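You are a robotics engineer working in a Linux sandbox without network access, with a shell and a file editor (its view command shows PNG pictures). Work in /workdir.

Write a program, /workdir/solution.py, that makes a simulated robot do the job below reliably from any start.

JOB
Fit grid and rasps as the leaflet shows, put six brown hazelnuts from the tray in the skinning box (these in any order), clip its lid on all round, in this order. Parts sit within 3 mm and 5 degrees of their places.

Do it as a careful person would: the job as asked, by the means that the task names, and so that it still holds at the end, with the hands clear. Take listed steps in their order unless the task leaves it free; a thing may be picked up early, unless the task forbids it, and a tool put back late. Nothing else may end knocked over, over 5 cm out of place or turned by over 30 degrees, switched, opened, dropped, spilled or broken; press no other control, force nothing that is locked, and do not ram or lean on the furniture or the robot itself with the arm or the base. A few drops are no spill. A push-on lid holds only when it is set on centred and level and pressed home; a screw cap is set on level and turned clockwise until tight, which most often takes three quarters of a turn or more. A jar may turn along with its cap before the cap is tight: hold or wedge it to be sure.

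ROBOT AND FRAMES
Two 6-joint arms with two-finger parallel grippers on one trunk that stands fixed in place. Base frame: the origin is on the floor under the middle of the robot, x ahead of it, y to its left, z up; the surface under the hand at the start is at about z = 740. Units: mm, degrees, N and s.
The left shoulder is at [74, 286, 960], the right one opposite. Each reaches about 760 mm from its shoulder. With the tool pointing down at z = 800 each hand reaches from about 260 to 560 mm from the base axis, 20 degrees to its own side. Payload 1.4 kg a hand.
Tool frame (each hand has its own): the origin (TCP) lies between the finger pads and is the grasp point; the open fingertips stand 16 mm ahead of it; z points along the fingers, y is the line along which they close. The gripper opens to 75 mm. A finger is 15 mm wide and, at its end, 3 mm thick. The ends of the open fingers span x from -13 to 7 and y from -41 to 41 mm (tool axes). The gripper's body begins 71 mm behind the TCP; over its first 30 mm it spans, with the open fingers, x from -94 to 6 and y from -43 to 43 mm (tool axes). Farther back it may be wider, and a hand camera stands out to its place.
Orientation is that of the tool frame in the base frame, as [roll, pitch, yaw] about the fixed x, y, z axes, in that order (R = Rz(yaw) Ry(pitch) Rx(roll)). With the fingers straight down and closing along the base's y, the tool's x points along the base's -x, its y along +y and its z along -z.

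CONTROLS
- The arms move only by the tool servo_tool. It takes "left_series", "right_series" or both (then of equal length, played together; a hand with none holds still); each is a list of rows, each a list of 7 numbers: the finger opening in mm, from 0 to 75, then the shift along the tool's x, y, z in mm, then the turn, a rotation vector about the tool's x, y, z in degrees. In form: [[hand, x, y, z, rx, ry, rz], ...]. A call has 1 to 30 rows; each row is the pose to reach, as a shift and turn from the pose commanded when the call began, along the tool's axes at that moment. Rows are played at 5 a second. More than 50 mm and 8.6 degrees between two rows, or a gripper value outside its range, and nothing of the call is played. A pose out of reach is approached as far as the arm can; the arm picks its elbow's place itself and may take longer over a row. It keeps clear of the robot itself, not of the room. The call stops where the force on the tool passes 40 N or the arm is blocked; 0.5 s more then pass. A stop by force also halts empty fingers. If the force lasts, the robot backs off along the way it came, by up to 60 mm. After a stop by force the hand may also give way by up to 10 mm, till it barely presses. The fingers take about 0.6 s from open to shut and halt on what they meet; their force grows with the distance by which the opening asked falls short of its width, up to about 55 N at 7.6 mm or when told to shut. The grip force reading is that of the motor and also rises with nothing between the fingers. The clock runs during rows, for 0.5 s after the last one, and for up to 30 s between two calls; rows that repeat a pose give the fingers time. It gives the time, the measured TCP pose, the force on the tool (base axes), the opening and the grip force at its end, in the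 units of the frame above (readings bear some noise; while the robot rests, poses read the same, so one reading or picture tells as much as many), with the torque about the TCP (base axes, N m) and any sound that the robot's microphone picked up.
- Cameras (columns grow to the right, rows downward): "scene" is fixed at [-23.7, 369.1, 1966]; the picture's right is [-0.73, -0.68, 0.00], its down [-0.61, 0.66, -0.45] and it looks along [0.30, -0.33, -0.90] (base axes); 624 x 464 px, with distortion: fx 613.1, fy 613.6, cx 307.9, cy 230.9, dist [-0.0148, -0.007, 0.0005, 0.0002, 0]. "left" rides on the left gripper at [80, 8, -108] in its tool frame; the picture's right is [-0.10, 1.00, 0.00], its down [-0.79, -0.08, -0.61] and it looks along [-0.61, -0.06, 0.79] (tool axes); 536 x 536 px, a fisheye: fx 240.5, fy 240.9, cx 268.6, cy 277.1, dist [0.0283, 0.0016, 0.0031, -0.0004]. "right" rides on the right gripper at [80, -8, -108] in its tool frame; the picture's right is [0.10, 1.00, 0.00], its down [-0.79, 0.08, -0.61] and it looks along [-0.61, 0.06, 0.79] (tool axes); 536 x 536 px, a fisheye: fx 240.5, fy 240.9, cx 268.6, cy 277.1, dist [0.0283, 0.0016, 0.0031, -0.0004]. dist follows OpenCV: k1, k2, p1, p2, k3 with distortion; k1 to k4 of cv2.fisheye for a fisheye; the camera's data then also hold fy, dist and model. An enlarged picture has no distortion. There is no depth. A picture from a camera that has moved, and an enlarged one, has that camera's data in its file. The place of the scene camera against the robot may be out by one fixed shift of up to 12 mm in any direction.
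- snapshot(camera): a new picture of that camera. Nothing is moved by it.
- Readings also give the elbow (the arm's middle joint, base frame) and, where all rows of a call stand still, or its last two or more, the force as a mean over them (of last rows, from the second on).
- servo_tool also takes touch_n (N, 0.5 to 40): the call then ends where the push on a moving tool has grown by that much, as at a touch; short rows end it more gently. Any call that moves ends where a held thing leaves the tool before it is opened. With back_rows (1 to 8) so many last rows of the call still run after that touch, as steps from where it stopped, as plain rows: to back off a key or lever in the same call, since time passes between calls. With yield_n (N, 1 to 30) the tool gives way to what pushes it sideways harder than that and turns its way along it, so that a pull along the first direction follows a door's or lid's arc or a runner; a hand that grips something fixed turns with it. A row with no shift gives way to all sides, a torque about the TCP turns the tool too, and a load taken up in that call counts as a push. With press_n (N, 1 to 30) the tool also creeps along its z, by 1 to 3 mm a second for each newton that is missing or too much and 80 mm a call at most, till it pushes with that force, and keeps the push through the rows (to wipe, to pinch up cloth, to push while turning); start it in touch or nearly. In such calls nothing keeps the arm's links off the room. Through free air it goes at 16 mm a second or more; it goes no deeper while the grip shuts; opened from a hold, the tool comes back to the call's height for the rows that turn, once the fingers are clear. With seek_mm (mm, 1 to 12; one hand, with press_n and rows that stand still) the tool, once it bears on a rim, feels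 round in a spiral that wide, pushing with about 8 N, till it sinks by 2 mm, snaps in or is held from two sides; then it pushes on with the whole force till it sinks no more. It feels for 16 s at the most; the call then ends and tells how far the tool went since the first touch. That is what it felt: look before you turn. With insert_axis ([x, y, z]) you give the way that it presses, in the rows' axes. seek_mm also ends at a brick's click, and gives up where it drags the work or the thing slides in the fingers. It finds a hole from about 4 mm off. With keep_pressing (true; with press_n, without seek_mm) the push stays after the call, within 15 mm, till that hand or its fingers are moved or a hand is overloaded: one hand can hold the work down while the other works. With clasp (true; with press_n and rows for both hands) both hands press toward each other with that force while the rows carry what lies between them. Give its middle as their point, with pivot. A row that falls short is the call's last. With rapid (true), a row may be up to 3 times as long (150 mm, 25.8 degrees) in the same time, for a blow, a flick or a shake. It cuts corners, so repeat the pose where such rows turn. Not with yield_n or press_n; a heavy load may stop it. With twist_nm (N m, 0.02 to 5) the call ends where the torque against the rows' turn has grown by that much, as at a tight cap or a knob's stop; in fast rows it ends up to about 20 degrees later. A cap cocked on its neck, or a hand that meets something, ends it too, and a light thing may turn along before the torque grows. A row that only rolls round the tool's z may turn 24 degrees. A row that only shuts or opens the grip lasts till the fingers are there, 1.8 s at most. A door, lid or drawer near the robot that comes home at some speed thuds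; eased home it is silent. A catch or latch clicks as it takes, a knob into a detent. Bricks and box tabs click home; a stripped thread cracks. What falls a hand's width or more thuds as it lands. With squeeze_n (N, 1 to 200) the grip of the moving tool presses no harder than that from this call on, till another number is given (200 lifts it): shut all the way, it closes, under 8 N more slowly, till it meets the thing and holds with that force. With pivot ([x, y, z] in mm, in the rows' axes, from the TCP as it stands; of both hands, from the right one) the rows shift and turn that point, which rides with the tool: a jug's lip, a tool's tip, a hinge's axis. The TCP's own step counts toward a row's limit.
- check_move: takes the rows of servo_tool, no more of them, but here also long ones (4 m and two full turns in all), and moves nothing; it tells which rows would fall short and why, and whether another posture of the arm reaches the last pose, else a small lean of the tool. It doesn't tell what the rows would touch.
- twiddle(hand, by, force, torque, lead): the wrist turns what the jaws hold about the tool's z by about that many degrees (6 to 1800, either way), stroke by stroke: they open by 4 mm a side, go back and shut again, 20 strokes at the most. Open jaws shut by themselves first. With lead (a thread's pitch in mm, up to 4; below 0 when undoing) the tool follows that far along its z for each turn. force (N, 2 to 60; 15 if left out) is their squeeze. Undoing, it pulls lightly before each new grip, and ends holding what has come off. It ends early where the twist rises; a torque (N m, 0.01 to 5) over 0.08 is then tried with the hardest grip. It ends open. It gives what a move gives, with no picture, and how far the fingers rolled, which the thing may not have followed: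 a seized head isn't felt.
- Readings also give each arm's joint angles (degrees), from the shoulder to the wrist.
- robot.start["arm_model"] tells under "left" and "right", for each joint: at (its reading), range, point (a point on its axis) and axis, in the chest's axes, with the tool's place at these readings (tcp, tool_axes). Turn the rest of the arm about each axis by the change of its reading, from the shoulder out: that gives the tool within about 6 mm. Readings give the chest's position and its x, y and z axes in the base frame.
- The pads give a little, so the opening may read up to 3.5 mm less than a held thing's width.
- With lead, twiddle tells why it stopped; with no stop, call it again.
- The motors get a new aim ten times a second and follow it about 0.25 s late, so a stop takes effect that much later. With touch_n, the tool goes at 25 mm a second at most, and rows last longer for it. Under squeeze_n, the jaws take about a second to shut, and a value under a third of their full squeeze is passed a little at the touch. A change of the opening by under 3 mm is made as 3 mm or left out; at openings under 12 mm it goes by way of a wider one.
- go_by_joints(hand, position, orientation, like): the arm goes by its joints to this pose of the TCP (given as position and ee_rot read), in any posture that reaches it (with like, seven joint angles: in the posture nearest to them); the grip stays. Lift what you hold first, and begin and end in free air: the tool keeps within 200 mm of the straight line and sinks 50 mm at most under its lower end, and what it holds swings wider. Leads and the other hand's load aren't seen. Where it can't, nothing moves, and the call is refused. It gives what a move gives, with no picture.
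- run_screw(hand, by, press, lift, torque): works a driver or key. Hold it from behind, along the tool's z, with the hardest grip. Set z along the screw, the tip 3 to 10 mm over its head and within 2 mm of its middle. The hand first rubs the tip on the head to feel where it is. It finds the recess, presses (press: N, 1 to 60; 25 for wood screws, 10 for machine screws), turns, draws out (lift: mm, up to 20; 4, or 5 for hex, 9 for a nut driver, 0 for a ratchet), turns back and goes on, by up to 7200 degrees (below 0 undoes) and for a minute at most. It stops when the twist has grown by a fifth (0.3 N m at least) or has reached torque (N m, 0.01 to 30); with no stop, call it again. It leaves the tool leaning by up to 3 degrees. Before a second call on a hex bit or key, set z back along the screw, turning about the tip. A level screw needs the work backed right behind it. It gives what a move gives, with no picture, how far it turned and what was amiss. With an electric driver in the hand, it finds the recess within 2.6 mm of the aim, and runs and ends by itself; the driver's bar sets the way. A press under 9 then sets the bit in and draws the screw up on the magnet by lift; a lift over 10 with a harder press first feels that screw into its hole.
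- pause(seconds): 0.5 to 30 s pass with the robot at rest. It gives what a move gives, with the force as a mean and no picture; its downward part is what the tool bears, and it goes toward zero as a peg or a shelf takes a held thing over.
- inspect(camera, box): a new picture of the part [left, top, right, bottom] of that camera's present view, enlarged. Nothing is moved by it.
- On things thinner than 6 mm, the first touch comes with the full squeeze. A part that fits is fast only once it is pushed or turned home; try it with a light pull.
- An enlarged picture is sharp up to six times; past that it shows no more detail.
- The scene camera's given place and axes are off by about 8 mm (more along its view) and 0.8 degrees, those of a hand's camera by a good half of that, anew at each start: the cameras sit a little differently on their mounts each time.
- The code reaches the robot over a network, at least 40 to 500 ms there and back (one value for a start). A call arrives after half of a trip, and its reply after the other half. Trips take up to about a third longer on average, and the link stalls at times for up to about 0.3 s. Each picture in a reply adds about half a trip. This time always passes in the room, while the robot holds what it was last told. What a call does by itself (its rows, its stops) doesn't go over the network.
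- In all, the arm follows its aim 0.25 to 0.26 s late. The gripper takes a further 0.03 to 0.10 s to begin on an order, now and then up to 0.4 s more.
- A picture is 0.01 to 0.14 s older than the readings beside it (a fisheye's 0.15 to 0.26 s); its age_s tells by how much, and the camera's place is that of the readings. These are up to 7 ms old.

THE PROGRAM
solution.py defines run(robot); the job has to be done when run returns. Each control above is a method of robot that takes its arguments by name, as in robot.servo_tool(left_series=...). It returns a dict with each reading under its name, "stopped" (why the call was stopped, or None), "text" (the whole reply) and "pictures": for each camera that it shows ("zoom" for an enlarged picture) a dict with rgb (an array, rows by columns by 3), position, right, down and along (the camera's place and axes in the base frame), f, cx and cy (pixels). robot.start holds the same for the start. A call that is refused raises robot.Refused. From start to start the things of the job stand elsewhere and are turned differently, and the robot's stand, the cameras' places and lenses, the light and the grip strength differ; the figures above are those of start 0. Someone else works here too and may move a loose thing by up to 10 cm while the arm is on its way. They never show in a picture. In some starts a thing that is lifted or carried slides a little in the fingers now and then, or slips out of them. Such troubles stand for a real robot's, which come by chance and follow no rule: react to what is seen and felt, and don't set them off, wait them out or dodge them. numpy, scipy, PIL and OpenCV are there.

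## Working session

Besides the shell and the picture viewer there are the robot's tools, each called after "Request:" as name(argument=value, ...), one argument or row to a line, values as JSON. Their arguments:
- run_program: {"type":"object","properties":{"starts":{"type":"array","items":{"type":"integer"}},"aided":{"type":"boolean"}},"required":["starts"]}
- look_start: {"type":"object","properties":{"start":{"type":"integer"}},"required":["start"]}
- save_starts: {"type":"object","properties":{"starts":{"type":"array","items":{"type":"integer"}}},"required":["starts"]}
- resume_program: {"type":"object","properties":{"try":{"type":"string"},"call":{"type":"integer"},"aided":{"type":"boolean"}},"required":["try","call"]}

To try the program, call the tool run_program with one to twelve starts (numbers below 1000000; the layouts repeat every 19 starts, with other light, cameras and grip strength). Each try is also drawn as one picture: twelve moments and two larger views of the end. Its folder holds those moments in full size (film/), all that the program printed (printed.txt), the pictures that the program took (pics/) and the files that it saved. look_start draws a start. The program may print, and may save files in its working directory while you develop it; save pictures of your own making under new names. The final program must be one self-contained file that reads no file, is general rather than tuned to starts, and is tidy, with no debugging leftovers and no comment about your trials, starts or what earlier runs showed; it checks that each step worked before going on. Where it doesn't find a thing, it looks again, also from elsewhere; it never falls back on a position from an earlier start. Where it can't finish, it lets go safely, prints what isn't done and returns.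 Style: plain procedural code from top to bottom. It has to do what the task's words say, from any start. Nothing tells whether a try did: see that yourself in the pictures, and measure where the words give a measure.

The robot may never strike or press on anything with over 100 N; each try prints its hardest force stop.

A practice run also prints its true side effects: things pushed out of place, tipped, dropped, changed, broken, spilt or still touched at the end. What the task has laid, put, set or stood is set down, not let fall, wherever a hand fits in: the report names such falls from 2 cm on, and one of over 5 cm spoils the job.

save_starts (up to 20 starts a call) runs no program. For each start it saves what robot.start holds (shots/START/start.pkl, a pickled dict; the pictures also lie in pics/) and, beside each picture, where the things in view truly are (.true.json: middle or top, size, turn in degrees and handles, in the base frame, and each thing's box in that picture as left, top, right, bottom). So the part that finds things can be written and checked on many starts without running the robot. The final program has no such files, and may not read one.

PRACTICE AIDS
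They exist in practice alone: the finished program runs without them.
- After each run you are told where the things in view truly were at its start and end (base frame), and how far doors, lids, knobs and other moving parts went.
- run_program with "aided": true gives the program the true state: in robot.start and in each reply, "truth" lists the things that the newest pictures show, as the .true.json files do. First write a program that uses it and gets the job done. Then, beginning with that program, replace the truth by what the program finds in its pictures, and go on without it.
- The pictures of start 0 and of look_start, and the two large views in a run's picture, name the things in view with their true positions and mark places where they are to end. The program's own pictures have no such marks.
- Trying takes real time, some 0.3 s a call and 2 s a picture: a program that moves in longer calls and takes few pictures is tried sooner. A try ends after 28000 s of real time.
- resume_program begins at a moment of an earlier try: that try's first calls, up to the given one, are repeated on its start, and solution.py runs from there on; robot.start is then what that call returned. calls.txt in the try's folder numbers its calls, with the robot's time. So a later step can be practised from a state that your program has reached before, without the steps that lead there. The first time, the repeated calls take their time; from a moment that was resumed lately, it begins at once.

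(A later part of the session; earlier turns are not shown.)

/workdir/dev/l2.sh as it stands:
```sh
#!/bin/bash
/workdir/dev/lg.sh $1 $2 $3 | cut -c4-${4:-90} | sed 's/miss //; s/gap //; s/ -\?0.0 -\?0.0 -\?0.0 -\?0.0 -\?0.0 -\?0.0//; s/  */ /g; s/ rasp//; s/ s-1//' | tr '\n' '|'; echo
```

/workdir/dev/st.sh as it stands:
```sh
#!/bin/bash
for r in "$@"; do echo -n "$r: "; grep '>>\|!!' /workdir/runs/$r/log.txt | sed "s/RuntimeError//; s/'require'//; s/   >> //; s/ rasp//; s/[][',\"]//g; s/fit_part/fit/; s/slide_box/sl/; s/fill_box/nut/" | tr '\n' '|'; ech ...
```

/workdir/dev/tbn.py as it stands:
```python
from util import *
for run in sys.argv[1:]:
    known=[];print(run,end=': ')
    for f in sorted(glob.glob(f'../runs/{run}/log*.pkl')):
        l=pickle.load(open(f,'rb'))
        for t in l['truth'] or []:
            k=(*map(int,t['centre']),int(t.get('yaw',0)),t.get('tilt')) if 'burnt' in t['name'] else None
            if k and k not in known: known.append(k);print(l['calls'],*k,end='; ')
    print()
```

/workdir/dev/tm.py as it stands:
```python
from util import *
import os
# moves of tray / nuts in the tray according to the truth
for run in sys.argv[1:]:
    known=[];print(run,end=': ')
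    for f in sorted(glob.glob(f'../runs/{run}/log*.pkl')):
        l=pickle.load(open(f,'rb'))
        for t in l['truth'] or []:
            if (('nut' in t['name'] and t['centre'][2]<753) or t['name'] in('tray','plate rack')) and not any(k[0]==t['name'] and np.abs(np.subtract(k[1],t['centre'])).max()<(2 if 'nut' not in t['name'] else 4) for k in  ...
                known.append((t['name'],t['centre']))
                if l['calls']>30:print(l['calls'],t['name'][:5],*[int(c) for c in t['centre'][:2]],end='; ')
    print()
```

```bash
cd /workdir; sed -n 1,400p src/i_steps.py
```

```text
# ------------------------------------------------------------------ ways to hold the parts

EITHER_WAY = spin(Z, np.array([0, 180]))
SEATS = dict(grid=EITHER_WAY @ shift(z=4), rasp=EITHER_WAY @ shift(-70, 0, 4), lid=EITHER_WAY @ shift(z=65))
ASTRIDE = spin(Y, -71) @ shift(27)  # midway between fingertips that span a rasp lying on its fin
NUDGES = ((0, 0), (0, 0), (1, 1), (-1, -1), (1, -1), (-1, 1), (2, 0), (-2, 0), (0, 2), (0, -2))
NUTS = 6
BOX_SAG = 8.0  # how far an arm gives way, at least, under the weight of the box


def pinch(yaw, tilt, depth):
    """Tool poses that pinch the origin from above with the fingertips that far beyond it."""
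    return spin(Z, yaw) @ spin(Y, -tilt) @ DOWN @ shift(-1, 0, depth - 16)


def grips(poses, cost, width, opening, slack, sink=0):
    """A family of grips: the width held, the opening to come with, how much wider to open when letting go,
    and how far to sink so that the fingertips rest on the table."""
    return dict(poses=poses, cost=cost, width=width, opening=opening, slack=slack, sink=sink)


def post_grips():
    yaw, tilt = combinations(range(0, 360, 15), (0, 10, 20, 30, 40, 48))
    return [grips(shift(z=39) @ pinch(yaw, tilt, 10), (tilt / 40) ** 2, 13, 34, 12)]


def handle_grips():
    yaw, tilt = combinations((0, 180), range(-30, 46, 5))
    return [grips(shift(z=25) @ pinch(yaw, tilt, 8), (tilt / 20) ** 2, 14, 38, 20),
            grips(shift(z=24) @ pinch(yaw + 90, tilt, 7), 2 + (tilt / 30) ** 2, 60, 75, 14)]


def wall_grips():
    end, along, yaw, tilt = combinations((0, 180), (-33, 33), (-90, 90), range(0, 51, 10))
    return [grips(spin(Z, end) @ shift(84, along, 65) @ pinch(yaw, tilt, 5), (tilt / 40) ** 2, 2, 18, 16)]


def rasp_grips():
    along, yaw, tilt = combinations((-32, -25, -16, 16, 25, 32), (-90, 90), range(-30, 46, 10))
    plate = grips(shift(0, along, 50) @ pinch(yaw, tilt, 6), (tilt / 35) ** 2 + abs(along) / 30, 4, 26, 5)
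    out, yaw, tilt = combinations((0, 1), (0, 180), range(-130, 131, 5))
    fin = grips(shift(14 + 5 * out, 0, 45 + 7 * out) @ pinch(yaw, tilt, 6 + 4 * out), 0.5 + abs(tilt) / 50 + 3 * out,
                4, 26, 14)
    along, yaw, tilt = combinations((-36, -20, 20, 36), (-90, 90), range(-40, 41, 10))
    edges = grips(ASTRIDE @ shift(0, along, 9) @ pinch(yaw, tilt, 0), 6 + (tilt / 35) ** 2, 55, 67, 18, 10)
    for family in plate, fin:
        free = distance_to(apply(family["poses"], hand_points(12)), thing_blocks("rasp", np.eye(4)))
        family.update(poses=family["poses"][free > 2], cost=family["cost"][free > 2])
    return [plate, fin, edges]


def nut_grips():
    """Shallow pinches, so that the fingertips stay off the tray and don't set the other nuts rolling."""
    yaw, tilt = combinations(range(0, 360, 15), (0, 10, 20, 30, 40))
    poses = shift(z=tilt / 25) @ pinch(yaw, tilt, 1)
    return [grips(poses, (tilt / 40) ** 2, 16, 28, 5), grips(poses, 4 + (tilt / 40) ** 2, 16, 23, 5)]


GRIPS = dict(grid=post_grips(), lid=handle_grips(), box=wall_grips(), rasp=rasp_grips(), nut=nut_grips())


def reach_cost(hand, poses):
    """Cost of tool poses for nearness to joint limits, with the way in along the fingers and the way up."""
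    room = np.min([joint_room(joints_for(hand, T)) for T in (poses, poses @ shift(z=-50), shift(z=90) @ poses)], 0)
    return np.where(room > 1, 20 / (abs(room) + 4), np.inf)


def grip_cost(hand, family, T, blocks, cost=0.0, opening=None):
    """Cost of each grip on a thing at pose T."""
    poses = T @ family["poses"]
    return awkwardness(hand, poses, opening or family["opening"], blocks, cost + reach_cost(hand, poses) / 4)


def free_seats(name):
    rivals = [other for other in held_by("box") if other != name and kind_of(other) == kind_of(name)]
    return np.array([seat for seat in SEATS[kind_of(name)] if not any(is_seated(other, seat) for other in rivals)])


def seat_costs(hand, name, family):
    return np.array([grip_cost(hand, family, pose_of("box") @ seat, obstacles(name), 0.0, family["width"])
                     for seat in free_seats(name)])


def suits_box(name, family):
    """Cost of each grip, infinite where the hand has no room in the box while it seats the part."""
    hands = apply(pose_of("box") @ free_seats(name)[0] @ family["poses"], hand_points(family["width"]))
    free = distance_to(hands, [part for other in in_box() if other != name for part in thing_blocks(other)])
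    return np.where(free > 1.5, family["cost"] + 4 / np.maximum(free, 1.5), np.inf)


def detour_cost(family):
    """Cost of each grip on a rasp that has to be gripped anew. It should leave the other hand room at the upper
    edge or, after setbacks, come from above so that the rasp can be stood on the table."""
    if state["setbacks"] >= 2:
        return 30 + 10 * family["poses"][:, 2, 2]
    hands = apply(family["poses"], hand_points(family["width"]))
    takers = [hand_blocks(shift(0, 28 * side, 50) @ pinch(90 * side, 0, 6), 26) for side in (1, -1)]
    return 30 - np.minimum(np.max([distance_to(hands, blocks) for blocks in takers], 0), 20) / 2


def best_grip(name, later):
    """The hand, family and grip that suit a thing best where it lies, counting the cost of what comes later."""
    choices = []
    for hand, family in itertools.product(SIDE, GRIPS[kind_of(name)]):
        cost = grip_cost(hand, family, pose_of(name), obstacles(name), family["cost"] + later(hand, family))
        choices.append((cost.min(), hand, family, family["poses"][cost.argmin()]))
    cost, *choice = min(choices, key=lambda choice: choice[0])
    return choice if np.isfinite(cost) else None


# ------------------------------------------------------------------ taking, carrying and setting down

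def close_on(name, hand, family, grip):
    """Closes in on a thing, looking twice on the way, and shuts the fingers on it."""
    arms[hand]["opening"] = family["opening"]
    travel(hand, pose_of(name) @ grip @ shift(z=-50))
    require(find_again(hand, name), f"the {name} isn't where it was")
    slide(hand, pose_of(name) @ grip @ shift(z=-24))
    require(find_again(hand, name), f"the {name} isn't where it was")
    settle(hand, pose_of(name) @ grip)
    if family["sink"]:
        slide(hand, shift(z=-family["sink"]) @ pose_of(name) @ grip)
    set_fingers(hand, 0, squeeze_n=15 if name == "nut" else 200)
    arms[hand].update(width=arms[hand]["gap"], slack=family["slack"])
    if family["sink"] and 1 < arms[hand]["gap"] < 6:  # the fingers have stood the rasp up and hold its upper edge
        believe(name, tool_pose(hand) @ inv(grip) @ ASTRIDE @ shift(z=-40), FREE)
    else:
        require(abs(arms[hand]["gap"] + 0.7 - family["width"]) < 2.6 + family["width"] / 20, f"the {name} was missed")


def take(name, later):
    """Grips a thing with the hand that suits best, and gives that hand."""
    choice = best_grip(name, later)
    require(choice, f"no hand can get at the {name}")
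    park(OTHER[choice[0]])
    close_on(name, *choice)
    return choice[0]


def lift(name, hand):
    things[name]["rest"] = pose_of(name)
    height = 80 if name in in_box() else 45 if name in RASPS else 20
    believe(name, pose_of(name), np.full(6, 0.3), hand)
    loosen(name, (1, 1, 1, 2, 2, 2), tool_pose(hand))
    slide(hand, shift(z=height) @ tool_pose(hand))
    watch(hand, name)


def slippage(picture, name):
    """Measures a held thing, trying how far it may have slid between the pads. Gives how far it has."""
    before, errors, cover, results = pose_of(name), state["errors"], state["cover"], []
    for spread, weight in ((0.3, 1.0), (2, 0.95), (5, 0.9), (12, 0.85)):
        state.update(errors=errors.copy(), cover=cover.copy())
        loosen(name, spread * np.array([1, 0.3, 1, 0.5, 2, 0.5]), tool_pose(picture["hand"]) @ shift(z=8))
        results.append((weight * measure(picture, name), dict(errors=state["errors"], cover=state["cover"])))
    merit, estimate = max(results, key=lambda result: result[0])
    state.update(estimate)
    require(merit, f"the {name} isn't seen in the fingers")
    return norm(step_of(inv(before) @ pose_of(name)))


def watch(hand, name):
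    """Measures how a thing sits in the fingers, and again if it has slid."""
    require(arms[hand]["gap"] > arms[hand]["width"] / 2, f"the {name} has slipped out")
    for _ in range(3):
        if slippage(picture_of(hand, name), name) < 2:
            return
        believe(name, pose_of(name), FREE, hand)


def carrying(hand, name, T):
    """The tool pose that brings a held thing to pose T."""
    return T @ inv(pose_of(name)) @ tool_pose(hand)


def present_grip(hand, name):
    return grips(carrying(hand, name, np.eye(4))[None], 0.0, arms[hand]["gap"], arms[hand]["gap"], 0)


def let_go(hand, onto=None, way=None):
    slide(hand, tool_pose(hand))
    set_fingers(hand, min(75.0, arms[hand]["gap"] + arms[hand]["slack"]))
    for name in held_by(hand):
        believe(name, pose_of(name), np.ones(6), onto)
    slide(hand, tool_pose(hand) @ shift(z=-50) if way is None else way @ tool_pose(hand))


def hand_over(hand, name):
    """Passes a held part to the other hand, in a grip that suits its seat. Tells whether there was a way to."""
    taker, choices = OTHER[hand], []
    places = shift(*np.random.default_rng(0).uniform((300, -120, TABLE + 140), (460, 120, TABLE + 280), (6000, 3)).T)
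    places[:, :3, :3] = Rotation.random(len(places), 0).as_matrix()
    offers = awkwardness(hand, carrying(hand, name, places), 75, obstacles(name), most=600)
    places, offers = places[np.isfinite(offers)], offers[np.isfinite(offers)]
    for family in [family for family in GRIPS[kind_of(name)] if not family["sink"]]:
        poses = pose_of(name) @ family["poses"]
        apart = distance_to(apply(poses, hand_points(family["opening"])), arm_blocks(hand)[2:])
        later = family["cost"] + seat_costs(taker, name, family).min(0)
        later += np.where(apart > 6, 80 / np.maximum(apart, 6), np.inf) + 3 * poses[:, :3, 2] @ tool_pose(hand)[:3, 2]
        for grip, cost in zip(family["poses"][np.isfinite(later)], later[np.isfinite(later)]):
            costs = cost + offers + reach_cost(taker, places @ grip) + reach_cost(hand, carrying(hand, name, places))
            choices += [(costs[k], places[k], family, grip) for k in np.argsort(costs)[:5] if np.isfinite(costs[k])]
    for _, place, family, grip in sorted(choices, key=lambda choice: choice[0]):
        blocks = obstacles(name) + arm_blocks(hand, joints_for(hand, carrying(hand, name, place)))[:2]
        if clearance(taker, joints_for(taker, place @ grip @ shift(z=np.array([0, -50]))), 75, blocks).min() > 35:
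            park(taker)
            travel(hand, carrying(hand, name, place))
            watch(hand, name)
            close_on(name, taker, family, grip)
            let_go(hand, taker)
            park(hand)
            watch(taker, name)
            return True
    return False


def on_table(points):
    return (points[..., :2] @ state["table"][:, :2].T + state["table"][:, 2]).max((-1, -2)) < 0


def free_places(name, attitude):
    """Poses on free parts of the table in which a thing rests in the given attitude."""
    x, y, yaw = combinations(range(240, 700, 30), range(-450, 451, 30), range(0, 360, 20))
    corners = np.vstack([block(*sides) for sides in BULK[kind_of(name)]])
    resting = apply(attitude, corners)
    places = shift(x, y, TABLE) @ spin(Z, yaw) @ shift(*-resting.mean(0)[:2], -resting[:, 2].min()) @ attitude
    places = places[on_table(apply(places, 0.8 * corners))]
    points, blocks = thing_points(name)[::3], beside(name)
    return places[in_batches(lambda part: distance_to(apply(part, points), blocks), places, 1000) > 8]


def place_for(hand, name):
    """Where to set a held part on the table, if possible so that a hand can take it from there to its seat."""
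    held, blocks = present_grip(hand, name), obstacles(name)
    attitudes = [rest for rest in [things[name]["rest"]] if tilt_of(rest) > 45] + [spin(Y, -1.5 * (name in RASPS))]
    for attitude in attitudes[::1 if state["setbacks"] < 2 else -1]:
        places = free_places(name, attitude)
        poses = shift(z=10) @ places @ held["poses"]
        costs = awkwardness(hand, poses, held["width"] + 12, blocks, reach_cost(hand, poses) / 4, 2500)
        if np.isfinite(costs).any():
            break
    places, costs = places[np.isfinite(costs)], costs[np.isfinite(costs)]
    require(len(places), f"there is no place to put the {name} down")
    again = np.full(len(places), 50.0)
    for taker, family in itertools.product(SIDE, GRIPS[kind_of(name)]):
        later = suits_box(name, family) + np.minimum(seat_costs(taker, name, family).min(0), 20)
        later = np.minimum(later, detour_cost(family))
        poses = (places[:, None] @ family["poses"][later < 25]).reshape(-1, 4, 4)
        if len(poses):
            cost = (costs[:, None] + later[later < 25]).ravel() + reach_cost(taker, poses)
            cost = awkwardness(taker, poses, family["opening"], blocks, cost, 1500)
            again = np.minimum(again, cost.reshape(len(places), -1).min(1))
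    return places[np.argmin(again + costs)]


def put_down(hand, name):
    place = things[name]["rest"] if name == "nut" else place_for(hand, name)
    park(OTHER[hand])
    travel(hand, carrying(hand, name, shift(z=30) @ place))
    for height in range(15, -12, -6):
        if slide(hand, carrying(hand, name, shift(z=height) @ place), 3)[2] > 3:
            break
    arms[hand]["slack"] = 20
    let_go(hand)


# ------------------------------------------------------------------ sliding the box within reach

def box_places():
    """Poses to which the box can slide in a straight move, without touching a thing or leaving the table."""
    start = pose_of("box")
    x, y, yaw = combinations(range(-200, 201, 20), range(-120, 121, 20), range(-180, 181, 15))
    foot = block_skin((-88, 88), (-58, 58), (8, 9), 20)
    places = shift(x, y) @ start @ spin(Z, yaw)
    keep = on_table(apply(places, block((-80, 80), (-50, 50), (0,)))) | ((x == 0) & (y == 0))
    blocks = beside(*in_box())
    least = distance_to(apply(start, foot), blocks)
    for part in np.linspace(1, 0.125, 8):
        way = shift(part * x[keep], part * y[keep]) @ start @ spin(Z, part * yaw[keep])
        keep[keep] = distance_to(apply(way, foot), blocks) > min(14, least - 1)
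    return places[keep], np.c_[x, y, yaw][keep]


def slide_box(rate):
    """Slides the box, held by its topmost part, to the place that rates best."""
    def later(hand, family):
        seat = inv(pose_of("box")) @ pose_of(handle)
        halfway = shift(*moves[k, :2] / 2) @ pose_of("box") @ spin(Z, moves[k, 2] / 2)
        blocks = obstacles(*in_box()) + (thing_blocks("box", places[k]) if handle == "grid" else [])
        return grip_cost(hand, family, places[k] @ seat, blocks, reach_cost(hand, halfway @ seat @ family["poses"]) / 8)

    handle = next((name for name in ("lid", "grid") if is_fitted(name)), "box")
    places, moves = box_places()
    for k in np.argsort(rate(places) + norm(moves / (150, 150, 90), axis=1) + 4 * moves.any(1))[:200]:
        if not moves[k].any():
            return
        if best_grip(handle, later):
            hand = take(handle, later)
            state.setdefault("home", pose_of("box"))
            x, y, yaw = np.linspace(0, moves[k], 2 + int(norm(moves[k] / (8, 8, 4))))[1:].T
            miss = follow(hand, shift(x, y, -1) @ carrying(hand, "box", pose_of("box") @ spin(Z, yaw)))
            believe("box", upright(shift(*miss) @ places[k]), (5, 5, 0.1, 0.1, 0.1, 3))
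            let_go(hand)
            require(find_again(hand, handle, "box"), "the box isn't where it was slid")
            return


def bring_box_for(name):
    """Slides the box to where a hand can bring a part straight to its seat, or else to where both hands get there."""
    def seating(places, hand, family, cost):
        best = np.full(len(places), 30.0)
        for k, seat in itertools.product(np.argsort(cost), free_seats(name)):
            hope = cost[k] < best
            if hope.any():
                poses = places[hope] @ seat @ family["poses"][k]
                best[hope] = np.minimum(best[hope], cost[k] + reach_cost(hand, poses))
        return best

    def rate(places):
        best = np.min([seating(places, hand, family,
                               grip_cost(hand, family, pose_of(name), obstacles(name), suits_box(name, family)))
                       for hand in SIDE for family in families], 0)
        passed = sum(seating(places, hand, families[0], suits_box(name, families[0])) for hand in SIDE)
        best = np.where(best < 30, best, 14 + passed / 2)
        far = sum(np.maximum(norm((places - FOOT[hand])[:, :2, 3], axis=1) - 470, 0) ** 2 for hand in SIDE)
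        best += 30 * (distance_to(apply(places, block_skin((-85, 85), (-55, 55), (30, 70), 25)), way_in) < 10)
        return best + (name != "grid") * (far / 50 ** 2 + (wrap(yaw_of(places) - 90, 180) / 50) ** 2)

    families = GRIPS[kind_of(name)]
    choice = best_grip(name, lambda hand, family: 0.0)
    way_in = hand_blocks(pose_of(name) @ choice[2], 30) if choice else [(pose_of(name), [(-130, 130)] * 3)]
    slide_box(rate)


# ------------------------------------------------------------------ the grid and the rasps

def fetch(name):
    """Takes a part so that it can be seated, laying it down anew where need be. Gives the hand and the seat."""
    def later(hand, family):
        return np.minimum(seat_costs(hand, name, family).min(0), detour_cost(family))

    for _ in range(4):
        if carrier_of(name) not in SIDE:
            bring_box_for(name)
            lift(name, take(name, later))
        hand = carrier_of(name)
        costs = seat_costs(hand, name, present_grip(hand, name))
        if np.isfinite(costs).any():
            return hand, free_seats(name)[costs.argmin()]
        if not hand_over(hand, name):
            put_down(hand, name)
    raise RuntimeError(f"no grip brings the {name} to its seat")


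def lower_into_box(hand, name, seat, heights):
    """Lowers a held part onto its seat, lining it up anew at each height; where it catches, it tries beside."""
    def goal(height):
        return carrying(hand, name, pose_of("box") @ shift(*nudges[0], height) @ seat)

    nudges = list(NUDGES)
    park(OTHER[hand])
    travel(hand, goal(heights[0]))
    k = 0
    while k + 1 < len(heights):
        watch(hand, name)
        require(track(picture_of(hand, "box"), "box") or k or name == "lid", "the box isn't where it was")
        if norm((tool_pose(hand) - goal(0))[:2, 3]) > 2:
            slide(hand, goal(heights[k]))
        short = slide(hand, goal(heights[k + 1]), 3)[2]
        if short < max(4, heights[k] - heights[k + 1] - 12) or k + 2 == len(heights):
            k += 1
        else:
            nudges.pop(0)
            require(nudges, f"the {name} doesn't go in")
            k = max(k - 1, 0)
            if slide(hand, goal(heights[k]))[2] < -BOX_SAG:  # it is wedged, and can only go on down
                slide(hand, goal(0), 3)
                return


def work_down(hand, name, force):
    """Presses a held part down lightly while rocking it, so that it can't stay wedged above its seat."""
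    pivot = shift(*tool_pose(hand)[:3, 3]) @ spin(Z, yaw_of(pose_of(name)))
    leans = 2.5 * np.array([(0, 0), (1, 0), (1, 0), (-1, 0), (-1, 0), (0, 1), (0, 1), (0, -1), (0, -1), (0, 0)])
    poses = pivot @ spin(X, leans[:, 0]) @ spin(Y, leans[:, 1]) @ inv(pivot) @ tool_pose(hand)
    play(hand, joint_path([arms[hand]["aim"]] + [pushing(hand, T, -force * UP) for T in poses]))


def is_seated(name, seats=None):
    seats = SEATS[kind_of(name)] if seats is None else seats
    steps = step_of(inv(pose_of("box") @ seats @ shift(z=25)) @ pose_of(name) @ shift(z=25))
    return np.any((norm(steps[..., :3], axis=-1) < 3.3) & (norm(steps[..., 3:], axis=-1) < 4.5))


def is_fitted(name):
    return name in in_box() and is_seated(name)
```

```bash
cd /workdir; sed -n 401,700p src/i_steps.py; cat src/j_run.py
```

```text
def fit_part(name):
    hand, seat = fetch(name)
    lower_into_box(hand, name, seat, (85, 74, 63, 53, 41, 21, 0) if name == "grid" else (89, 79, 70, 60, 48, 24, 0))
    work_down(hand, name, 6)
    let_go(hand, "box")
    check_box()
    require(is_fitted(name), f"the {name} isn't seated")


# ------------------------------------------------------------------ the nuts

def nut_spot(hand, inside):
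    """The best tool pose, in the box's frame, to set a nut on the grid beside those inside, and its cost."""
    x, y, yaw, tilt = combinations(range(-40, 41, 10), range(-28, 29, 7), range(0, 360, 30), (10, 20, 30, 40))
    spots = shift(x, y, 25) @ pinch(yaw, tilt, 1)
    poses = pose_of("box") @ spots
    blocks = obstacles("nut") + [part for place in inside for part in thing_blocks("nut", shift(*place))]
    room = distance_to(poses[:, None, :3, 3] + 12 * UP, blocks)
    cost = awkwardness(hand, poses, 22, blocks, np.where(room > 13, reach_cost(hand, poses) / 4, np.inf), 1000)
    return spots[cost.argmin()], cost.min()


def nuts_inside(*pictures):
    return find_nuts(pictures, spots_on("box", 60, 44, 22), "brown")


def take_nut(brown, burnt):
    """Takes the first brown nut that the fingers can get round; if there is none, they may push others aside."""
    def later(hand, family):
        return nut_spot(hand, [])[1] + 2 * (hand == "left")

    for crowd, k in itertools.product((brown + burnt, []), range(len(brown))):
        believe("nut", shift(*brown[k]), FREE)
        state["nuts"] = crowd[:k] + crowd[k + 1:]
        if best_grip("nut", later):
            break
    hand = take("nut", later)
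    things["nut"]["rest"] = pose_of("nut")
    believe("nut", pose_of("nut"), FREE, hand)
    slide(hand, shift(z=32) @ tool_pose(hand), 6)
    return hand


def set_nut_in(hand):
    travel(hand, shift(z=70) @ pose_of("box") @ nut_spot(hand, [])[0])
    picture = picture_of(hand, "box")
    require(track(picture, "box"), "the box isn't where it was")
    spot, cost = nut_spot(hand, nuts_inside(picture))
    require(np.isfinite(cost), "there is no room for the hand in the box")
    slide(hand, shift(z=65) @ pose_of("box") @ spot)
    require(arms[hand]["gap"] > 8, "the nut has slipped out")
    slide(hand, pose_of("box") @ spot, 8)
    state["delivered"] += 1
    del things["nut"]
    let_go(hand, way=shift(z=70))


def nuts_waiting():
    """The brown nuts in the tray, and the burnt ones."""
    picture = picture_of(view(pose_of("tray")), "tray")
    require(track(picture, "tray"), "the tray isn't where it was")
    return [find_nuts([situate(picture)], spots_on("tray", 75, 60, 9), colour) for colour in ("brown", "dark")]


def stray_nuts():
    """A brown nut that has rolled onto the table, as a list of none or one."""
    pictures = survey_pictures()
    glow = evidence(pictures, "reddish")[:, :, 2]
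    glow = cv2.GaussianBlur(glow, (0, 0), 0.8) - cv2.GaussianBlur(glow, (0, 0), 4)
    places, blocks = SPACE[:, :, 2], thing_blocks("box") + thing_blocks("rack" if "rack" in things else "box")
    glow[distance_to(places[:, :, None], blocks) < 4] = 0
    for _ in range(4):
        place = places.reshape(-1, 3)[glow.argmax()]
        glow[norm(places - place, axis=2) < 25] = 0
        if norm(place[:2] - pose_of("box")[:2, 3]) < 450:
            believe("nut", shift(*place), FREE)
            found = find_again(view(pose_of("nut")), "nut")
            place = pose_of("nut")[:3, 3]
            del things["nut"]
            if found:
                return [place]
    return []


def count_nuts():
    """The number of brown nuts seen in the box, from more sides where some seem to be missing."""
    counts = [len(nuts_inside(check_box()))]
    for roll in (-60, 0, 60):
        if max(counts) < NUTS:
            picture = picture_of(view(pose_of("box"), SIDE, roll), "box")
            counts.append(track(picture, "box") and len(nuts_inside(situate(picture))))
    return max(counts)


def fill_box():
    """Puts the next nut in, or finds by a count that all are in."""
    if carrier_of("nut"):
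        set_nut_in(carrier_of("nut"))
    brown, burnt = nuts_waiting()
    if not brown or state["delivered"] >= NUTS:
        count = count_nuts()
        brown = [] if count >= NUTS else brown or stray_nuts()
        state["filled"] = not brown and max(count, state["delivered"]) >= NUTS
        require(brown or state["filled"], "a brown nut isn't found")
        state["delivered"] = min(state["delivered"], NUTS - len(brown[:1]))
    if brown:
        set_nut_in(take_nut(brown, burnt))


# ------------------------------------------------------------------ the lid and its clips

def look_past_lid(hand, seat):
    """Holds the lid beside the box, so that it doesn't hide it, and measures the box."""
    above = carrying(hand, "lid", pose_of("box") @ shift(z=35) @ seat)
    aside, height = combinations((-150, -130, 130, 150), (0, 40))
    poses = shift(*np.outer(unit(above[:2, 1]), aside), height) @ above
    free = clearance(hand, joints_for(hand, poses), arms[hand]["gap"], obstacles("lid"), ["lid"])
    cost = awkwardness(hand, poses, arms[hand]["gap"], [], np.where(free > 12, (poses[:, 0, 3] + height) / 100, np.inf))
    if np.isfinite(cost.min()):
        travel(hand, poses[cost.argmin()])
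        watch(hand, "lid")
        require(track(picture_of(hand, "box"), "box"), "the box isn't where it was")


def press_home(hand):
    """Presses the held lid down ever harder till it snaps on. Tells whether it did."""
    T = tool_pose(hand)
    for force in (12, 18, 24, 30):
        if "snap" in state["sounds"] or not press_down(hand, T, force):
            break
    press_down(hand, T, 0)
    return "snap" in state["sounds"]


def fit_lid():
    hand, seat = fetch("lid")
    state["sounds"] = ""
    for nudge in NUDGES:
        look_past_lid(hand, seat)
        lower_into_box(hand, "lid", shift(*nudge) @ seat, (30, 20, 11, 0))
        state["snapped"] = press_home(hand)
        if state["snapped"]:
            break
        slide(hand, shift(z=25) @ tool_pose(hand))
    require(state["snapped"], "the lid doesn't snap on")
    believe("box", upright(pose_of("lid") @ inv(seat)), FLAT)
    believe("lid", pose_of("box") @ seat, 0.3 * FREE, "box")
    things["lid"]["clips"] = [0, 0, 0, 0]
    let_go(hand)
    require(find_again(hand, "lid"), "the lid isn't seen on the box")


def folding(angle, side, tilt):
    """Tool pose on a hinge, and opening, with one fingertip on the lid and the other on the clip at that angle."""
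    rest = np.array([-38.0, 0.0, 4.0])
    span = np.stack([16 * cos(angle) + 1.2 * sin(angle), 0 * angle, 1.2 * cos(angle) - 16 * sin(angle)], -1) - rest
    opening = norm(span, axis=-1)
    return (shift(*rest) @ spin(Y, -angle_of(span[..., 0], span[..., 2])) @ shift(opening / 2)
            @ pinch(90 * side, tilt, 0) @ shift(-4 * np.sign(tilt))), opening


FOLDS = combinations((1, -1), (-15, 0, 15, 30, 40))


def fold_room(hand, hinges):
    """How far from its joints' limits an arm stays in each of the ways to fold clips on these hinges."""
    return np.min([joint_room(joints_for(hand, shift(z=up) @ hinges[..., None, :, :] @ folding(angle, *FOLDS)[0]))
                   for angle, up in ((-10, 40), (90, 40), (90, -25))], 0)


def fold_clip(k, hand, side, tilt):
    park(OTHER[hand])
    angles = np.array([-10, -10, -10, 5, 20, 35, 50, 60, 70, 80, 88, 95, 95, 95])
    forces = np.r_[4, 8, np.linspace(11, 15, len(angles) - 2)]
    poses, openings = folding(angles, side, tilt)
    arms[hand]["opening"] = openings[0]
    travel(hand, shift(z=35) @ pose_of("lid") @ HINGES[k][0] @ poses[0])
    require(find_again(hand, "lid"), "the lid isn't where it was")
    poses = pose_of("lid") @ HINGES[k][0] @ poses
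    slide(hand, poses[0], 8)
    path = [pushing(hand, T, -force * UP) for T, force in zip(poses, forces)]
    play(hand, path, openings, squeeze_n=200)
    arms[hand]["opening"] += 10
    slide(hand, shift(z=40) @ poses[-1])
    set_clip(k, 90)
    picture = picture_of(view(pose_of("lid") @ HINGES[k][0], [hand]), "lid")
    track(picture, "lid")
    set_clip(k, clip_angle(situate(picture), k))


def set_clip(k, angle):
    things["lid"]["clips"][k] = angle
    things["lid"]["model"] = lid_model(things["lid"]["clips"])


def sticks_out(picture, k):
    """Whether a picture shows a clip standing off from the box."""
    hinge, half = HINGES[k]
    body = faces_of(apply(inv(picture["pose"]) @ pose_of("lid"), block((-96, 96), (-66, 66), (-65, 11))))
    for angle in (0, 25, 50, 68):
        points = apply(pose_of("lid") @ hinge @ spin(Y, angle), filled((15, 23), (14 - half, half - 14), (1, 1), 4))
        pixels, shown = in_view(picture, points)
        shown &= ~blocked(np.zeros(3), apply(inv(picture["pose"]), points), [body], 9.0)
        if shown.sum() > 5 and sample(colour_map(picture, "teal"), pixels[shown]).mean() > 0.6:
            return True
    return False


def clip_angle(picture, k):
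    def merit(angle):
        set_clip(k, angle)
        T = inv(picture["pose"]) @ pose_of("lid")
        return refine(picture, model_of("lid"), T, np.eye(6), screens_for(picture, "lid"), (2, 1.2)).get("merit", 0)

    return max(range(0, 71, 7), key=merit) if sticks_out(picture, k) else 90


def clip_lid():
    def rate(places):
        lids = places @ inv(pose_of("box")) @ pose_of("lid")
        rooms = [np.max([(fold_room(hand, lids @ HINGES[k][0]) - FOLDS[1] / 3).max(1) for hand in SIDE], 0) for k in flat]
        unmoved = norm(step_of(inv(pose_of("box")) @ places), axis=1) < 1
        return sum(np.where(room > 0, 100 / (abs(room) + 4), 40) for room in rooms) + 200 * unmoved

    for _ in range(12):
        flat = [k for k in range(4) if things["lid"]["clips"][k] < 85]
        if not flat:
            return
        choices = []
        for k, hand in itertools.product(flat, SIDE):
            hinge = pose_of("lid") @ HINGES[k][0]
            cost = np.where(fold_room(hand, hinge) > 1, (FOLDS[1] / 30) ** 2, np.inf)
            cost = awkwardness(hand, hinge @ folding(90, *FOLDS)[0], 50, obstacles(*in_box()), cost)
            choices.append((cost.min(), k, hand, FOLDS[0][cost.argmin()], FOLDS[1][cost.argmin()]))
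        if np.isfinite(min(choices)[0]):
            fold_clip(*min(choices)[1:])
        else:
            slide_box(rate)
    raise RuntimeError("a clip doesn't close")


# ------------------------------------------------------------------ the job

def put_box_back():
    """Slides the closed box back to where it stood, as near as a hand can."""
    def rate(places):
        return norm(step_of(inv(state["home"]) @ places) / (10, 10, 10, 6, 6, 6), axis=-1) ** 2

    for _ in range(2):
        if rate(pose_of("box")) > 12:
            slide_box(rate)
    del state["home"]


def back_off(hand, keep):
    """Takes a hand up into free air after a mishap. It keeps what it still holds, or else sets it down."""
    arm, start = arms[hand], tool_pose(hand)
    for name in held_by(hand):
        if arm["gap"] < arm["width"] / 2:
            del things[name]
        elif is_inside(name) and slide(hand, shift(z=15) @ start)[2] < -BOX_SAG:
            slide(hand, start)
            let_go(hand, "box")
    if not held_by(hand) and arm["opening"] < arm["gap"] + 1:
        slide(hand, tool_pose(hand))
        set_fingers(hand, min(75.0, arm["gap"] + 8))
    height = TABLE + 150 - tool_pose(hand)[2, 3]
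    for T in (shift(z=height) @ tool_pose(hand), tool_pose(hand) @ shift(z=-50)):
        if height > 0 and joint_room(joints_for(hand, T)) > 0:
            slide(hand, T)
            break
    if held_by(hand) and not keep:
        put_down(hand, *held_by(hand))


def steps_left():
    """What is still to be done, in order: each step's wording, its function and its arguments."""
    closed = state["snapped"] and is_fitted("lid")
    steps = [(state["calibrated"], "measure the arms", calibrate),
             *[(is_fitted(name), f"fit the {name}", fit_part, name) for name in ("grid", *RASPS)],
             (state["filled"], "put the nuts in", fill_box),
             (closed, "press the lid on", fit_lid),
             (closed and min(things["lid"]["clips"]) == 90, "close the clips", clip_lid),
             ("home" not in state, "slide the box back", put_box_back)]
    return [step for done, *step in steps if not done]


def run(robot):
    begin(robot)
    for hand in SIDE:
        find_camera(hand)
    for _ in range(20):
        try:
            for hand in SIDE:
                back_off(hand, keep=state["setbacks"] < 3)
            if "nut" in things and not carrier_of("nut"):
                del things["nut"]
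            survey()
            for _ in range(30):
                if not steps_left():
                    break
                require(things.keys() >= PARTS, "a part isn't where it was put")
                _, step, *arguments = steps_left()[0]
                step(*arguments)
                state["setbacks"] = 0
        except (RuntimeError, robot.Refused) as trouble:
            state["setbacks"] += 1
            print("Setback:", trouble)
        if state["setbacks"] in (0, 7):
            break
    for hand in SIDE:
        try:
            back_off(hand, keep=False)
            park(hand)
        except (RuntimeError, robot.Refused) as trouble:
            print(f"The {hand} hand stays where it is:", trouble)
    for wording, *_ in steps_left():
        print("Not done:", wording)
```

```bash
cd /workdir/dev; python3 tm.py 028_start51; python3 tbn.py 028_start51; ./st.sh 028_start51 028_start60 028_start79 028_start54; cat lg.sh; cat hooks.py u.py
```

```text
028_start51: 202 brown 257 -201; 202 brown 308 -252; 210 burnt 330 -257; 244 tray 289 -221; 255 brown 289 -248; 262 burnt 316 -263; 278 burnt 325 -260; 297 tray 288 -219; 
028_start51: 1 335 -251 749 160 26; 1 291 -190 749 95 26; 210 330 -257 749 140 77; 210 290 -190 749 95 26; 227 290 -190 749 94 26; 244 330 -255 749 141 77; 244 289 -189 749 93 26; 262 316 -263 750 103 174; 262 288 -189 749 93 26; 278 325 -260 749 120 128; 278 288 -188 749 90 26; 297 326 -261 749 123 128; 297 289 -188 749 89 26; 
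028_start51: 6 survey|20 calibrate|42 survey|67 fit grid|67 sl|102 fit first|102 sl|139 fit second|139 sl|189 nut|207 nut|225 nut|241 nut|260 nut|276 nut|295 nut|300 fit_lid|300 sl|349 clip_lid|386 put_box_back|386 sl|
028_start60: 6 survey|20 calibrate|43 survey|66 fit grid|66 sl|103 fit first|103 sl|   !! 122 (the first was missed) fit fetch take close_on |127 survey|152 fit first|152 sl|163 hand_over right first|163 put_down right first|172 sl|   !! 174 (the first isnt where it was) fit fetch take close_on |179 survey|209 fit first|209 sl|221 hand_over left first|221 put_down left first|229 sl|   !! 247 (the first isnt where it was) fit fetch take close_on |252 survey|281 fit first|281 sl|293 hand_over left first|293 put_down left first|302 sl|   !! 304 (the first isnt where it was) fit fetch take close_on |309 survey|336 fit first|336 sl|344 hand_over left first|387 fit second|387 sl|441 nut|457 nut|474 nut|490 nut|506 nut|522 nut|538 nut|547 fit_lid|547 sl|579 clip_lid|608 sl|629 put_box_back|629 sl|
028_start79: 6 survey|20 calibrate|43 survey|66 fit grid|66 sl|   !! 75 (the grid isnt seen in the fingers) fit fetch lift watch slippage |78 survey|92 fit grid|119 fit first|119 sl|141 hand_over right first|141 put_down right first|150 sl|188 fit second|188 sl|207 hand_over right second|207 put_down right second|215 sl|   !! 219 (the second isnt where it was) fit fetch take close_on |224 survey|250 fit second|250 sl|269 hand_over right second|315 nut|331 nut|347 nut|363 nut|379 nut|395 nut|411 nut|422 stray_nuts|   !! 446 (no camera can get near enough) stray_nuts view |   !! 446 (no camera can get near enough) nut stray_nuts view |450 survey|468 nut|479 stray_nuts|510 fit_lid|510 sl|557 clip_lid|587 sl|608 put_box_back|608 sl|
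028_start54: 6 survey|20 calibrate|41 survey|68 fit grid|68 sl|   !! 123 (the box isnt where it was) fit lower_into_box |126 survey|139 fit grid|170 fit first|170 sl|220 fit second|220 sl|256 nut|274 nut|290 nut|306 nut|322 nut|338 nut|354 nut|373 stray_nuts|398 fit_lid|398 sl|426 clip_lid|459 put_box_back|459 sl|472 sl|
#!/bin/bash
# lg.sh run from to
awk -v a=$2 -v b=$3 '{n=($1==">"||$1=="!")?$2:$1; if(n+0>0) c=n+0; if(c>=a&&c<=b) print}' /workdir/runs/$1/log.txt | grep -v '^  File\|^    ' | cut -c1-170


# ================================================================== development hooks
import pickle, time, builtins, sys


def print(*a, **k):
    with open("log.txt", "a") as f:
        builtins.print(*a, **k, file=f)
    if not str(a[0] if a else "").startswith("   "):
        builtins.print(*a, **k)


np.set_printoptions(precision=1, suppress=True, linewidth=170)
DEV = dict(n=0, calls=0, truth={}, pic=None, fits=[])
TRUE_NAME = {"box": "skinning box", "grid": "grid", "lid": "skinning box lid", "rasp": "rasp plate", "rack": "plate rack", "tray": "tray", "nut": "brown hazelnut"}


class Spy:
    def __init__(self, robot):
        self.robot, self.start, self.Refused = robot, robot.start, robot.Refused
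        if len(robot.start["pictures"]) < 3:
            self.start = dict(robot.start, pictures={c: self.snapshot(camera=c)["pictures"][c] for c in ("scene", "left", "right")})
        self.note(robot.start)

    def note(self, r):
        if r.get("truth"):
            DEV["last"] = r["truth"]
            for t in r["truth"]:
                DEV["truth"][t["name"]] = t
        DEV["t"] = r.get("t", DEV.get("t"))

    def __getattr__(self, name):
        def call(**kw):
            r = getattr(self.robot, name)(**kw)
            DEV["calls"] += 1
            self.note(r)
            if name == "servo_tool":
                DEV["reply"] = r
                extra = [l for l in r["text"].splitlines() if not l.startswith(("left_", "right_", "chest", "t:", "stops so far", "stopped in", "left joints allow", "right joints allow"))]
                if r["stopped"] or extra:
                    print("   !", DEV["calls"], r["stopped"], "|".join(extra)[:300])
            return r
        return call


def flush_picture():
    p = DEV["pic"]
    if p is not None:
        im = p["rgb"].copy()
        for f in DEV["fits"]:
            if "edges" in f:
                e = f["edges"]
                for u, a, ok in zip(e["pixel"], e["along"], f["found"]):
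                    cv2.line(im, tuple(((u - .5 * a) * 16).astype(int)), tuple(((u + .5 * a) * 16).astype(int)), (0, 0, 255) if ok else (255, 0, 0), 1, cv2.LINE_AA, 4)
        cv2.imwrite(f"o{DEV['n']:03d}.jpg", im[:, :, ::-1])
    DEV.update(pic=None, fits=[])


def dump_state():
    return dict(calls=DEV["calls"], state={k: v for k, v in state.items() if k not in ("robot", "views")}, things={k: {a: b for a, b in v.items() if a != "model"} for k, v in things.items()},
                arms={h: {k: v for k, v in a.items() if k != "lens"} for h, a in arms.items()})


_take_picture, _refine, _measure, _begin = take_picture, refine, measure, begin


def begin(robot):
    _begin(Spy(robot))


def take_picture(hand, *a, **k):
    flush_picture()
    p = _take_picture(hand, *a, **k)
    DEV.update(pic=p, n=DEV["calls"])
    pickle.dump(dict(dump_state(), pic={k: v for k, v in p.items() if k not in ("float",)}, truth=DEV.get("last")), open(f"log{DEV['n']:03d}.pkl", "wb"))
    return p


def refine(*a, **k):
    f = _refine(*a, **k)
    DEV.setdefault("tries", []).append(f)
    return f


def measure(picture, name, *a, **k):
    DEV["tries"] = []
    before = inv(camera_pose(picture["hand"])) @ pose_of(name)
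    ok = _measure(picture, name, *a, **k)
    f = max(DEV["tries"], key=lambda f: (("surprise" in f), f["share"]))
    DEV["fits"].append(f)
    d = step_of(inv(before) @ inv(camera_pose(picture["hand"])) @ pose_of(name))
    print(" " * (sys._getframe(1).f_code.co_name == "remeasure") + f"   {DEV['n']} {picture['hand'][0]} {name}: {'ok' if ok else 'NO'} {f['share']:.2f}/{f.get('merit',0):.0f} s{f.get('surprise', -1):.0f}", *d.round(1))
    return ok


def scene_picture(tag, around=None, radius=170):
    p = state["robot"].start["pictures"]["scene"]
    c = apply(inv(picture_pose(p)), pose_of("box")[:3, 3] + 50 * UP if around is None else around)
    u, w = project(p, c), p["f"] * radius / c[2]
    u = np.clip(u, w, np.array(p["rgb"].shape[1::-1]) - w)
    r = state["robot"].inspect(camera="scene", box=[int(v) for v in (*(u - w), *(u + w))])
    cv2.imwrite(f"s{DEV['calls']:03d}_{tag}.jpg", r["pictures"]["zoom"]["rgb"][:, :, ::-1])
    return r


def tell(*names):
    for t in DEV.get("last") or []:
        if any(n in t["name"] for n in names) and "inside" not in t["name"]:
            print("   truth", t["name"], *[t[k] for k in ("centre", "yaw", "tilt", "now") if k in t])


def checkpoint(tag):
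    print("==", tag, DEV["calls"])
    pickle.dump(dump_state(), open(f"ck_{DEV['calls']:03d}.pkl", "wb"))


def restore(robot, data):
    DEV["calls"] = data.get("calls", 88)
    begin(robot)
    state.update(data["state"])
    things.update(data["things"])
    for h in SIDE:
        arms[h].update(data["arms"][h])


_play = play
MOVES = []


def play(h, path, *a, **k):
    before = (arms[h]["aim"].copy(), arms[h]["q"].copy())
    r = _play(h, path, *a, **k)
    MOVES.append(dict(h=h, call=DEV["calls"], before=before, path=np.array(path), q=arms[h]["q"], F=arms[h]["force"], M=DEV["reply"][h + "_wrist_torque"], ok=r, gap=arms[h]["gap"]))
    pickle.dump(MOVES, open("moves.pkl", "wb"))
    return r


def brief(*names):
    print("   T", *[f'{t["name"].replace("skinning ", "").replace("box ", "")} {[int(c) for c in t["centre"]] if "now" not in t else ""} {t.get("yaw", "")} {t.get("now", t.get("tilt"))};' for t in DEV.get("last") or [] if any(n in t["name"] for n in names) and "inside" not in t["name"]])


_follow = follow


def follow(h, poses):
    m = _follow(h, poses)
    print("   >", DEV["calls"], h[0], "miss", *m.round(1), "gap", arms[h]["gap"], *[step_of(inv(pose_of("box")) @ pose_of(n))[:3] for n in held_by(h)])
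    return m


def _wrap(name):
    f = globals()[name]

    def g(*a, **k):
        import traceback
        print("   >>", DEV["calls"], name, *[x for x in a if isinstance(x, str)])
        try:
            return f(*a, **k)
        except Exception as e:
            print("   !!", DEV["calls"], repr(e), [x.name for x in traceback.extract_tb(e.__traceback__) if x.name != "g"])
            raise
        finally:
            if name == "survey":
                print("   found", *[f"{n} {step_of(pose_of(n)).round()};" for n in things], step_of(state.get("leaflet", np.eye(4))).round())
            if name not in ("slide_box", "put_down", "stray_nuts", "hand_over"):
                pickle.dump(dump_state(), open(f"ck_{DEV['calls']:03d}.pkl", "wb"))
    globals()[name] = g


for _n in "survey calibrate fit_part fill_box fit_lid clip_lid put_box_back slide_box put_down stray_nuts hand_over".split():
    _wrap(_n)
_run, _begin2, _find_camera = run, begin, find_camera


def run(robot):
    import traceback
    global begin, find_camera
    if "CK" in globals():
        restore(robot, CK)
        if "lid" in things and "clips" in things["lid"]:
            things["lid"]["model"] = lid_model(things["lid"]["clips"])
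        begin = lambda robot: None
        find_camera = lambda h: True
    try:
        _run(robot)
    except Exception:
        print(traceback.format_exc()[-700:])
    if "box" in things:
        scene_picture("end")
    flush_picture()
```

```bash
cd /workdir/dev; ./l2.sh 028_start51 189 300 70; echo; python3 tm.py 028_start49 028_start50 028_start54 028_start55 028_start60 028_start79; python3 tbn.py 028_start49 028_start50 028_start54 028_start55 028_start60 028_start79
```

```text
189 r box: ok 0.77/95 s1 0.9 0.2 -0.1 -0.0 -0.1 0.1|189 r grid: ok 0.98/79 s1 -0.3 0.1 0.0 0.1 0.9 1.1|189 r first: ok 1.00/30 s1 -0.4 0.2 0.6 -0.1 0.6 0.1|189 r second: ok 0.92/35 s8 -1.6 -2.9 -2.4 -2.2 0.8 1.1|>> 189 fill_box|192 r tray: ok 0.81/31 s12 -1.4 -0.7 -1.7 0.2 0.4 -0.6|> 196 r 0.2 -0.4 -0.2 28.1|> 198 r -0.2 0.1 0.8 27.9|> 200 r 0.5 -0.7 0.1 14.8 [-145.6 272.6 41. ]|202 r box: ok 0.78/74 s8 3.7 0.4 -0.0 0.1 -0.2 -0.0|> 203 r -0.2 0.9 0.3 14.8 [30.9 0.9 89.5]|> 204 r -0.3 0.6 -1.2 14.8 [30.6 1. 23. ]|> 205 r 0.2 0.5 -0.1 14.8|> 207 r -0.6 -0.7 -1.7 19.9|>> 207 fill_box|210 r tray: ok 0.84/35 s7 0.3 0.4 -1.0 0.2 0.1 -0.2|> 213 r 0.3 -0.3 1.0 27.9|> 215 r 0.4 -0.3 1.0 27.9|> 217 r 0.7 -0.2 -0.0 16.3 [-130.9 243.6 40.8]|220 r box: ok 0.77/71 s3 1.6 0.3 -0.3 0.0 -0.0 0.1|> 221 r -1.2 0.9 -1.6 16.3 [ 1.6 -27.8 87.4]|> 222 r -2.3 -1.0 -1.1 16.3 [ 0.3 -25.8 22.9]|> 223 r 0.0 0.6 1.0 16.3|> 225 r 0.9 -0.2 -0.5 21.3|>> 225 fill_box|227 r tray: ok 0.84/35 s5 0.7 0.2 -0.5 0.1 0.1 -0.1|> 230 r 0.2 -0.1 -0.5 28.3|> 232 r 0.0 -0.2 0.1 28.3|> 234 r 0.5 -0.8 0.0 14.7 [-126.2 173.2 40.9]|236 r box: ok 0.78/72 s1 0.8 0.4 -0.2 0.0 -0.0 0.0|> 237 r -0.3 1.1 -0.8 14.7 [-28.5 1. 89.2]|> 238 r 0.1 0.5 1.7 14.7 [-29.2 0.8 26.7]|> 239 r -0.4 -0.1 1.7 14.7|> 241 r 0.6 -1.0 -1.5 19.6|>> 241 fill_box|244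 r tray: ok 0.84/35 s7 0.5 -1.0 -0.3 -0.0 0.2 0.6|> 248 r -1.6 -1.5 -1.0 27.8|> 250 r -1.6 -0.2 0.8 27.6|> 251 r -0.3 -0.8 1.2 27.6|> 253 r 0.7 -0.3 -0.2 14.5 [-97.2 243.2 40.4]|255 r box: ok 0.77/70 s1 0.9 0.2 -0.3 0.0 -0.1 0.1|> 256 r 0.1 0.7 -1.5 14.5 [ 1.9 20.5 87.7]|> 257 r -0.6 -0.0 0.5 14.5 [ 1.6 21.3 24.7]|> 258 r 0.1 0.0 0.2 14.5|> 260 r -0.0 -0.7 -0.8 19.6|>> 260 fill_box|262 r tray: ok 0.84/35 s6 1.8 -1.2 -0.2 -0.1 -0.0 0.4|> 265 r 0.3 0.1 0.5 27.6|> 267 r 0.6 -0.2 1.0 27.6|> 269 r 0.3 -0.3 0.3 15.4 [-158. 235.5 41. ]|271 r box: ok 0.78/72 s1 0.7 0.3 -0.2 0.0 -0.0 0.1|> 272 r -1.2 -0.5 -2.2 15.4 [30.6 22.8 86.8]|> 273 r -1.8 -0.3 1.9 15.4 [31.1 23.2 25.9]|> 274 r 0.1 -0.3 0.2 15.4|> 276 r 0.9 -0.3 -1.4 20.4|>> 276 fill_box|278 r tray: ok 0.86/37 s7 0.4 -1.8 -0.0 -0.1 0.1 0.4|> 281 r -0.4 -0.0 0.0 28.3|> 283 r 1.4 0.2 1.3 28.3|> 284 r 1.4 0.2 1.3 28.3|> 285 r 1.4 0.3 1.3 28.3|> 287 r -0.5 -0.3 -0.6 14.8 [-172.6 223.6 40.1]|290 r box: ok 0.73/62 s1 0.9 -1.3 0.2 -0.2 -0.1 0.2|> 291 r -0.1 0.1 -1.3 14.8 [ 39.4 -20.2 86.9]|> 292 r 0.8 0.9 0.8 14.8 [ 39.8 -21.6 24. ]|> 293 r 0.5 -0.3 -0.3 14.8|> 295 r 0.4 -0.9 -2.0 19.9|>> 295 fill_box|297 r tray: ok 0.84/35 s5 0.7 -1.8 0.2 -0.2 0.0 0.3|300 r box: ok 0.82/115 s4 -2.2 0.1 -0.2 -0.0 0.2 -0.0|300 r grid: ok 0.96/45 s0 -0.0 -0.1 -0.1 0.3 0.7 0.7|300 r first: ok 1.00/30 s1 -0.7 0.1 0.6 -0.2 0.5 0.2|300 r second: ok 1.00/28 s0 0.3 -0.5 -0.3 -0.2 0.2 -0.1|>> 300 fit_lid|>> 300 slide_box|

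028_start49: 202 plate 579 -106; 
028_start50: 
028_start54: 
028_start55: 
028_start60: 137 plate 585 -243; 
028_start79: 
028_start49: 1 388 -79 749 170 26; 1 457 -53 749 -125 26; 
028_start50: 1 364 -221 749 176 26; 1 430 -187 749 -119 26; 
028_start54: 1 266 -125 749 -179 26; 1 329 -86 749 -114 26; 
028_start55: 1 394 -243 749 180 26; 1 458 -204 749 -115 26; 
028_start60: 1 369 -219 749 76 26; 16 424 -169 749 11 26; 
028_start79: 1 369 -219 749 76 26; 1 424 -169 749 11 26; 
```

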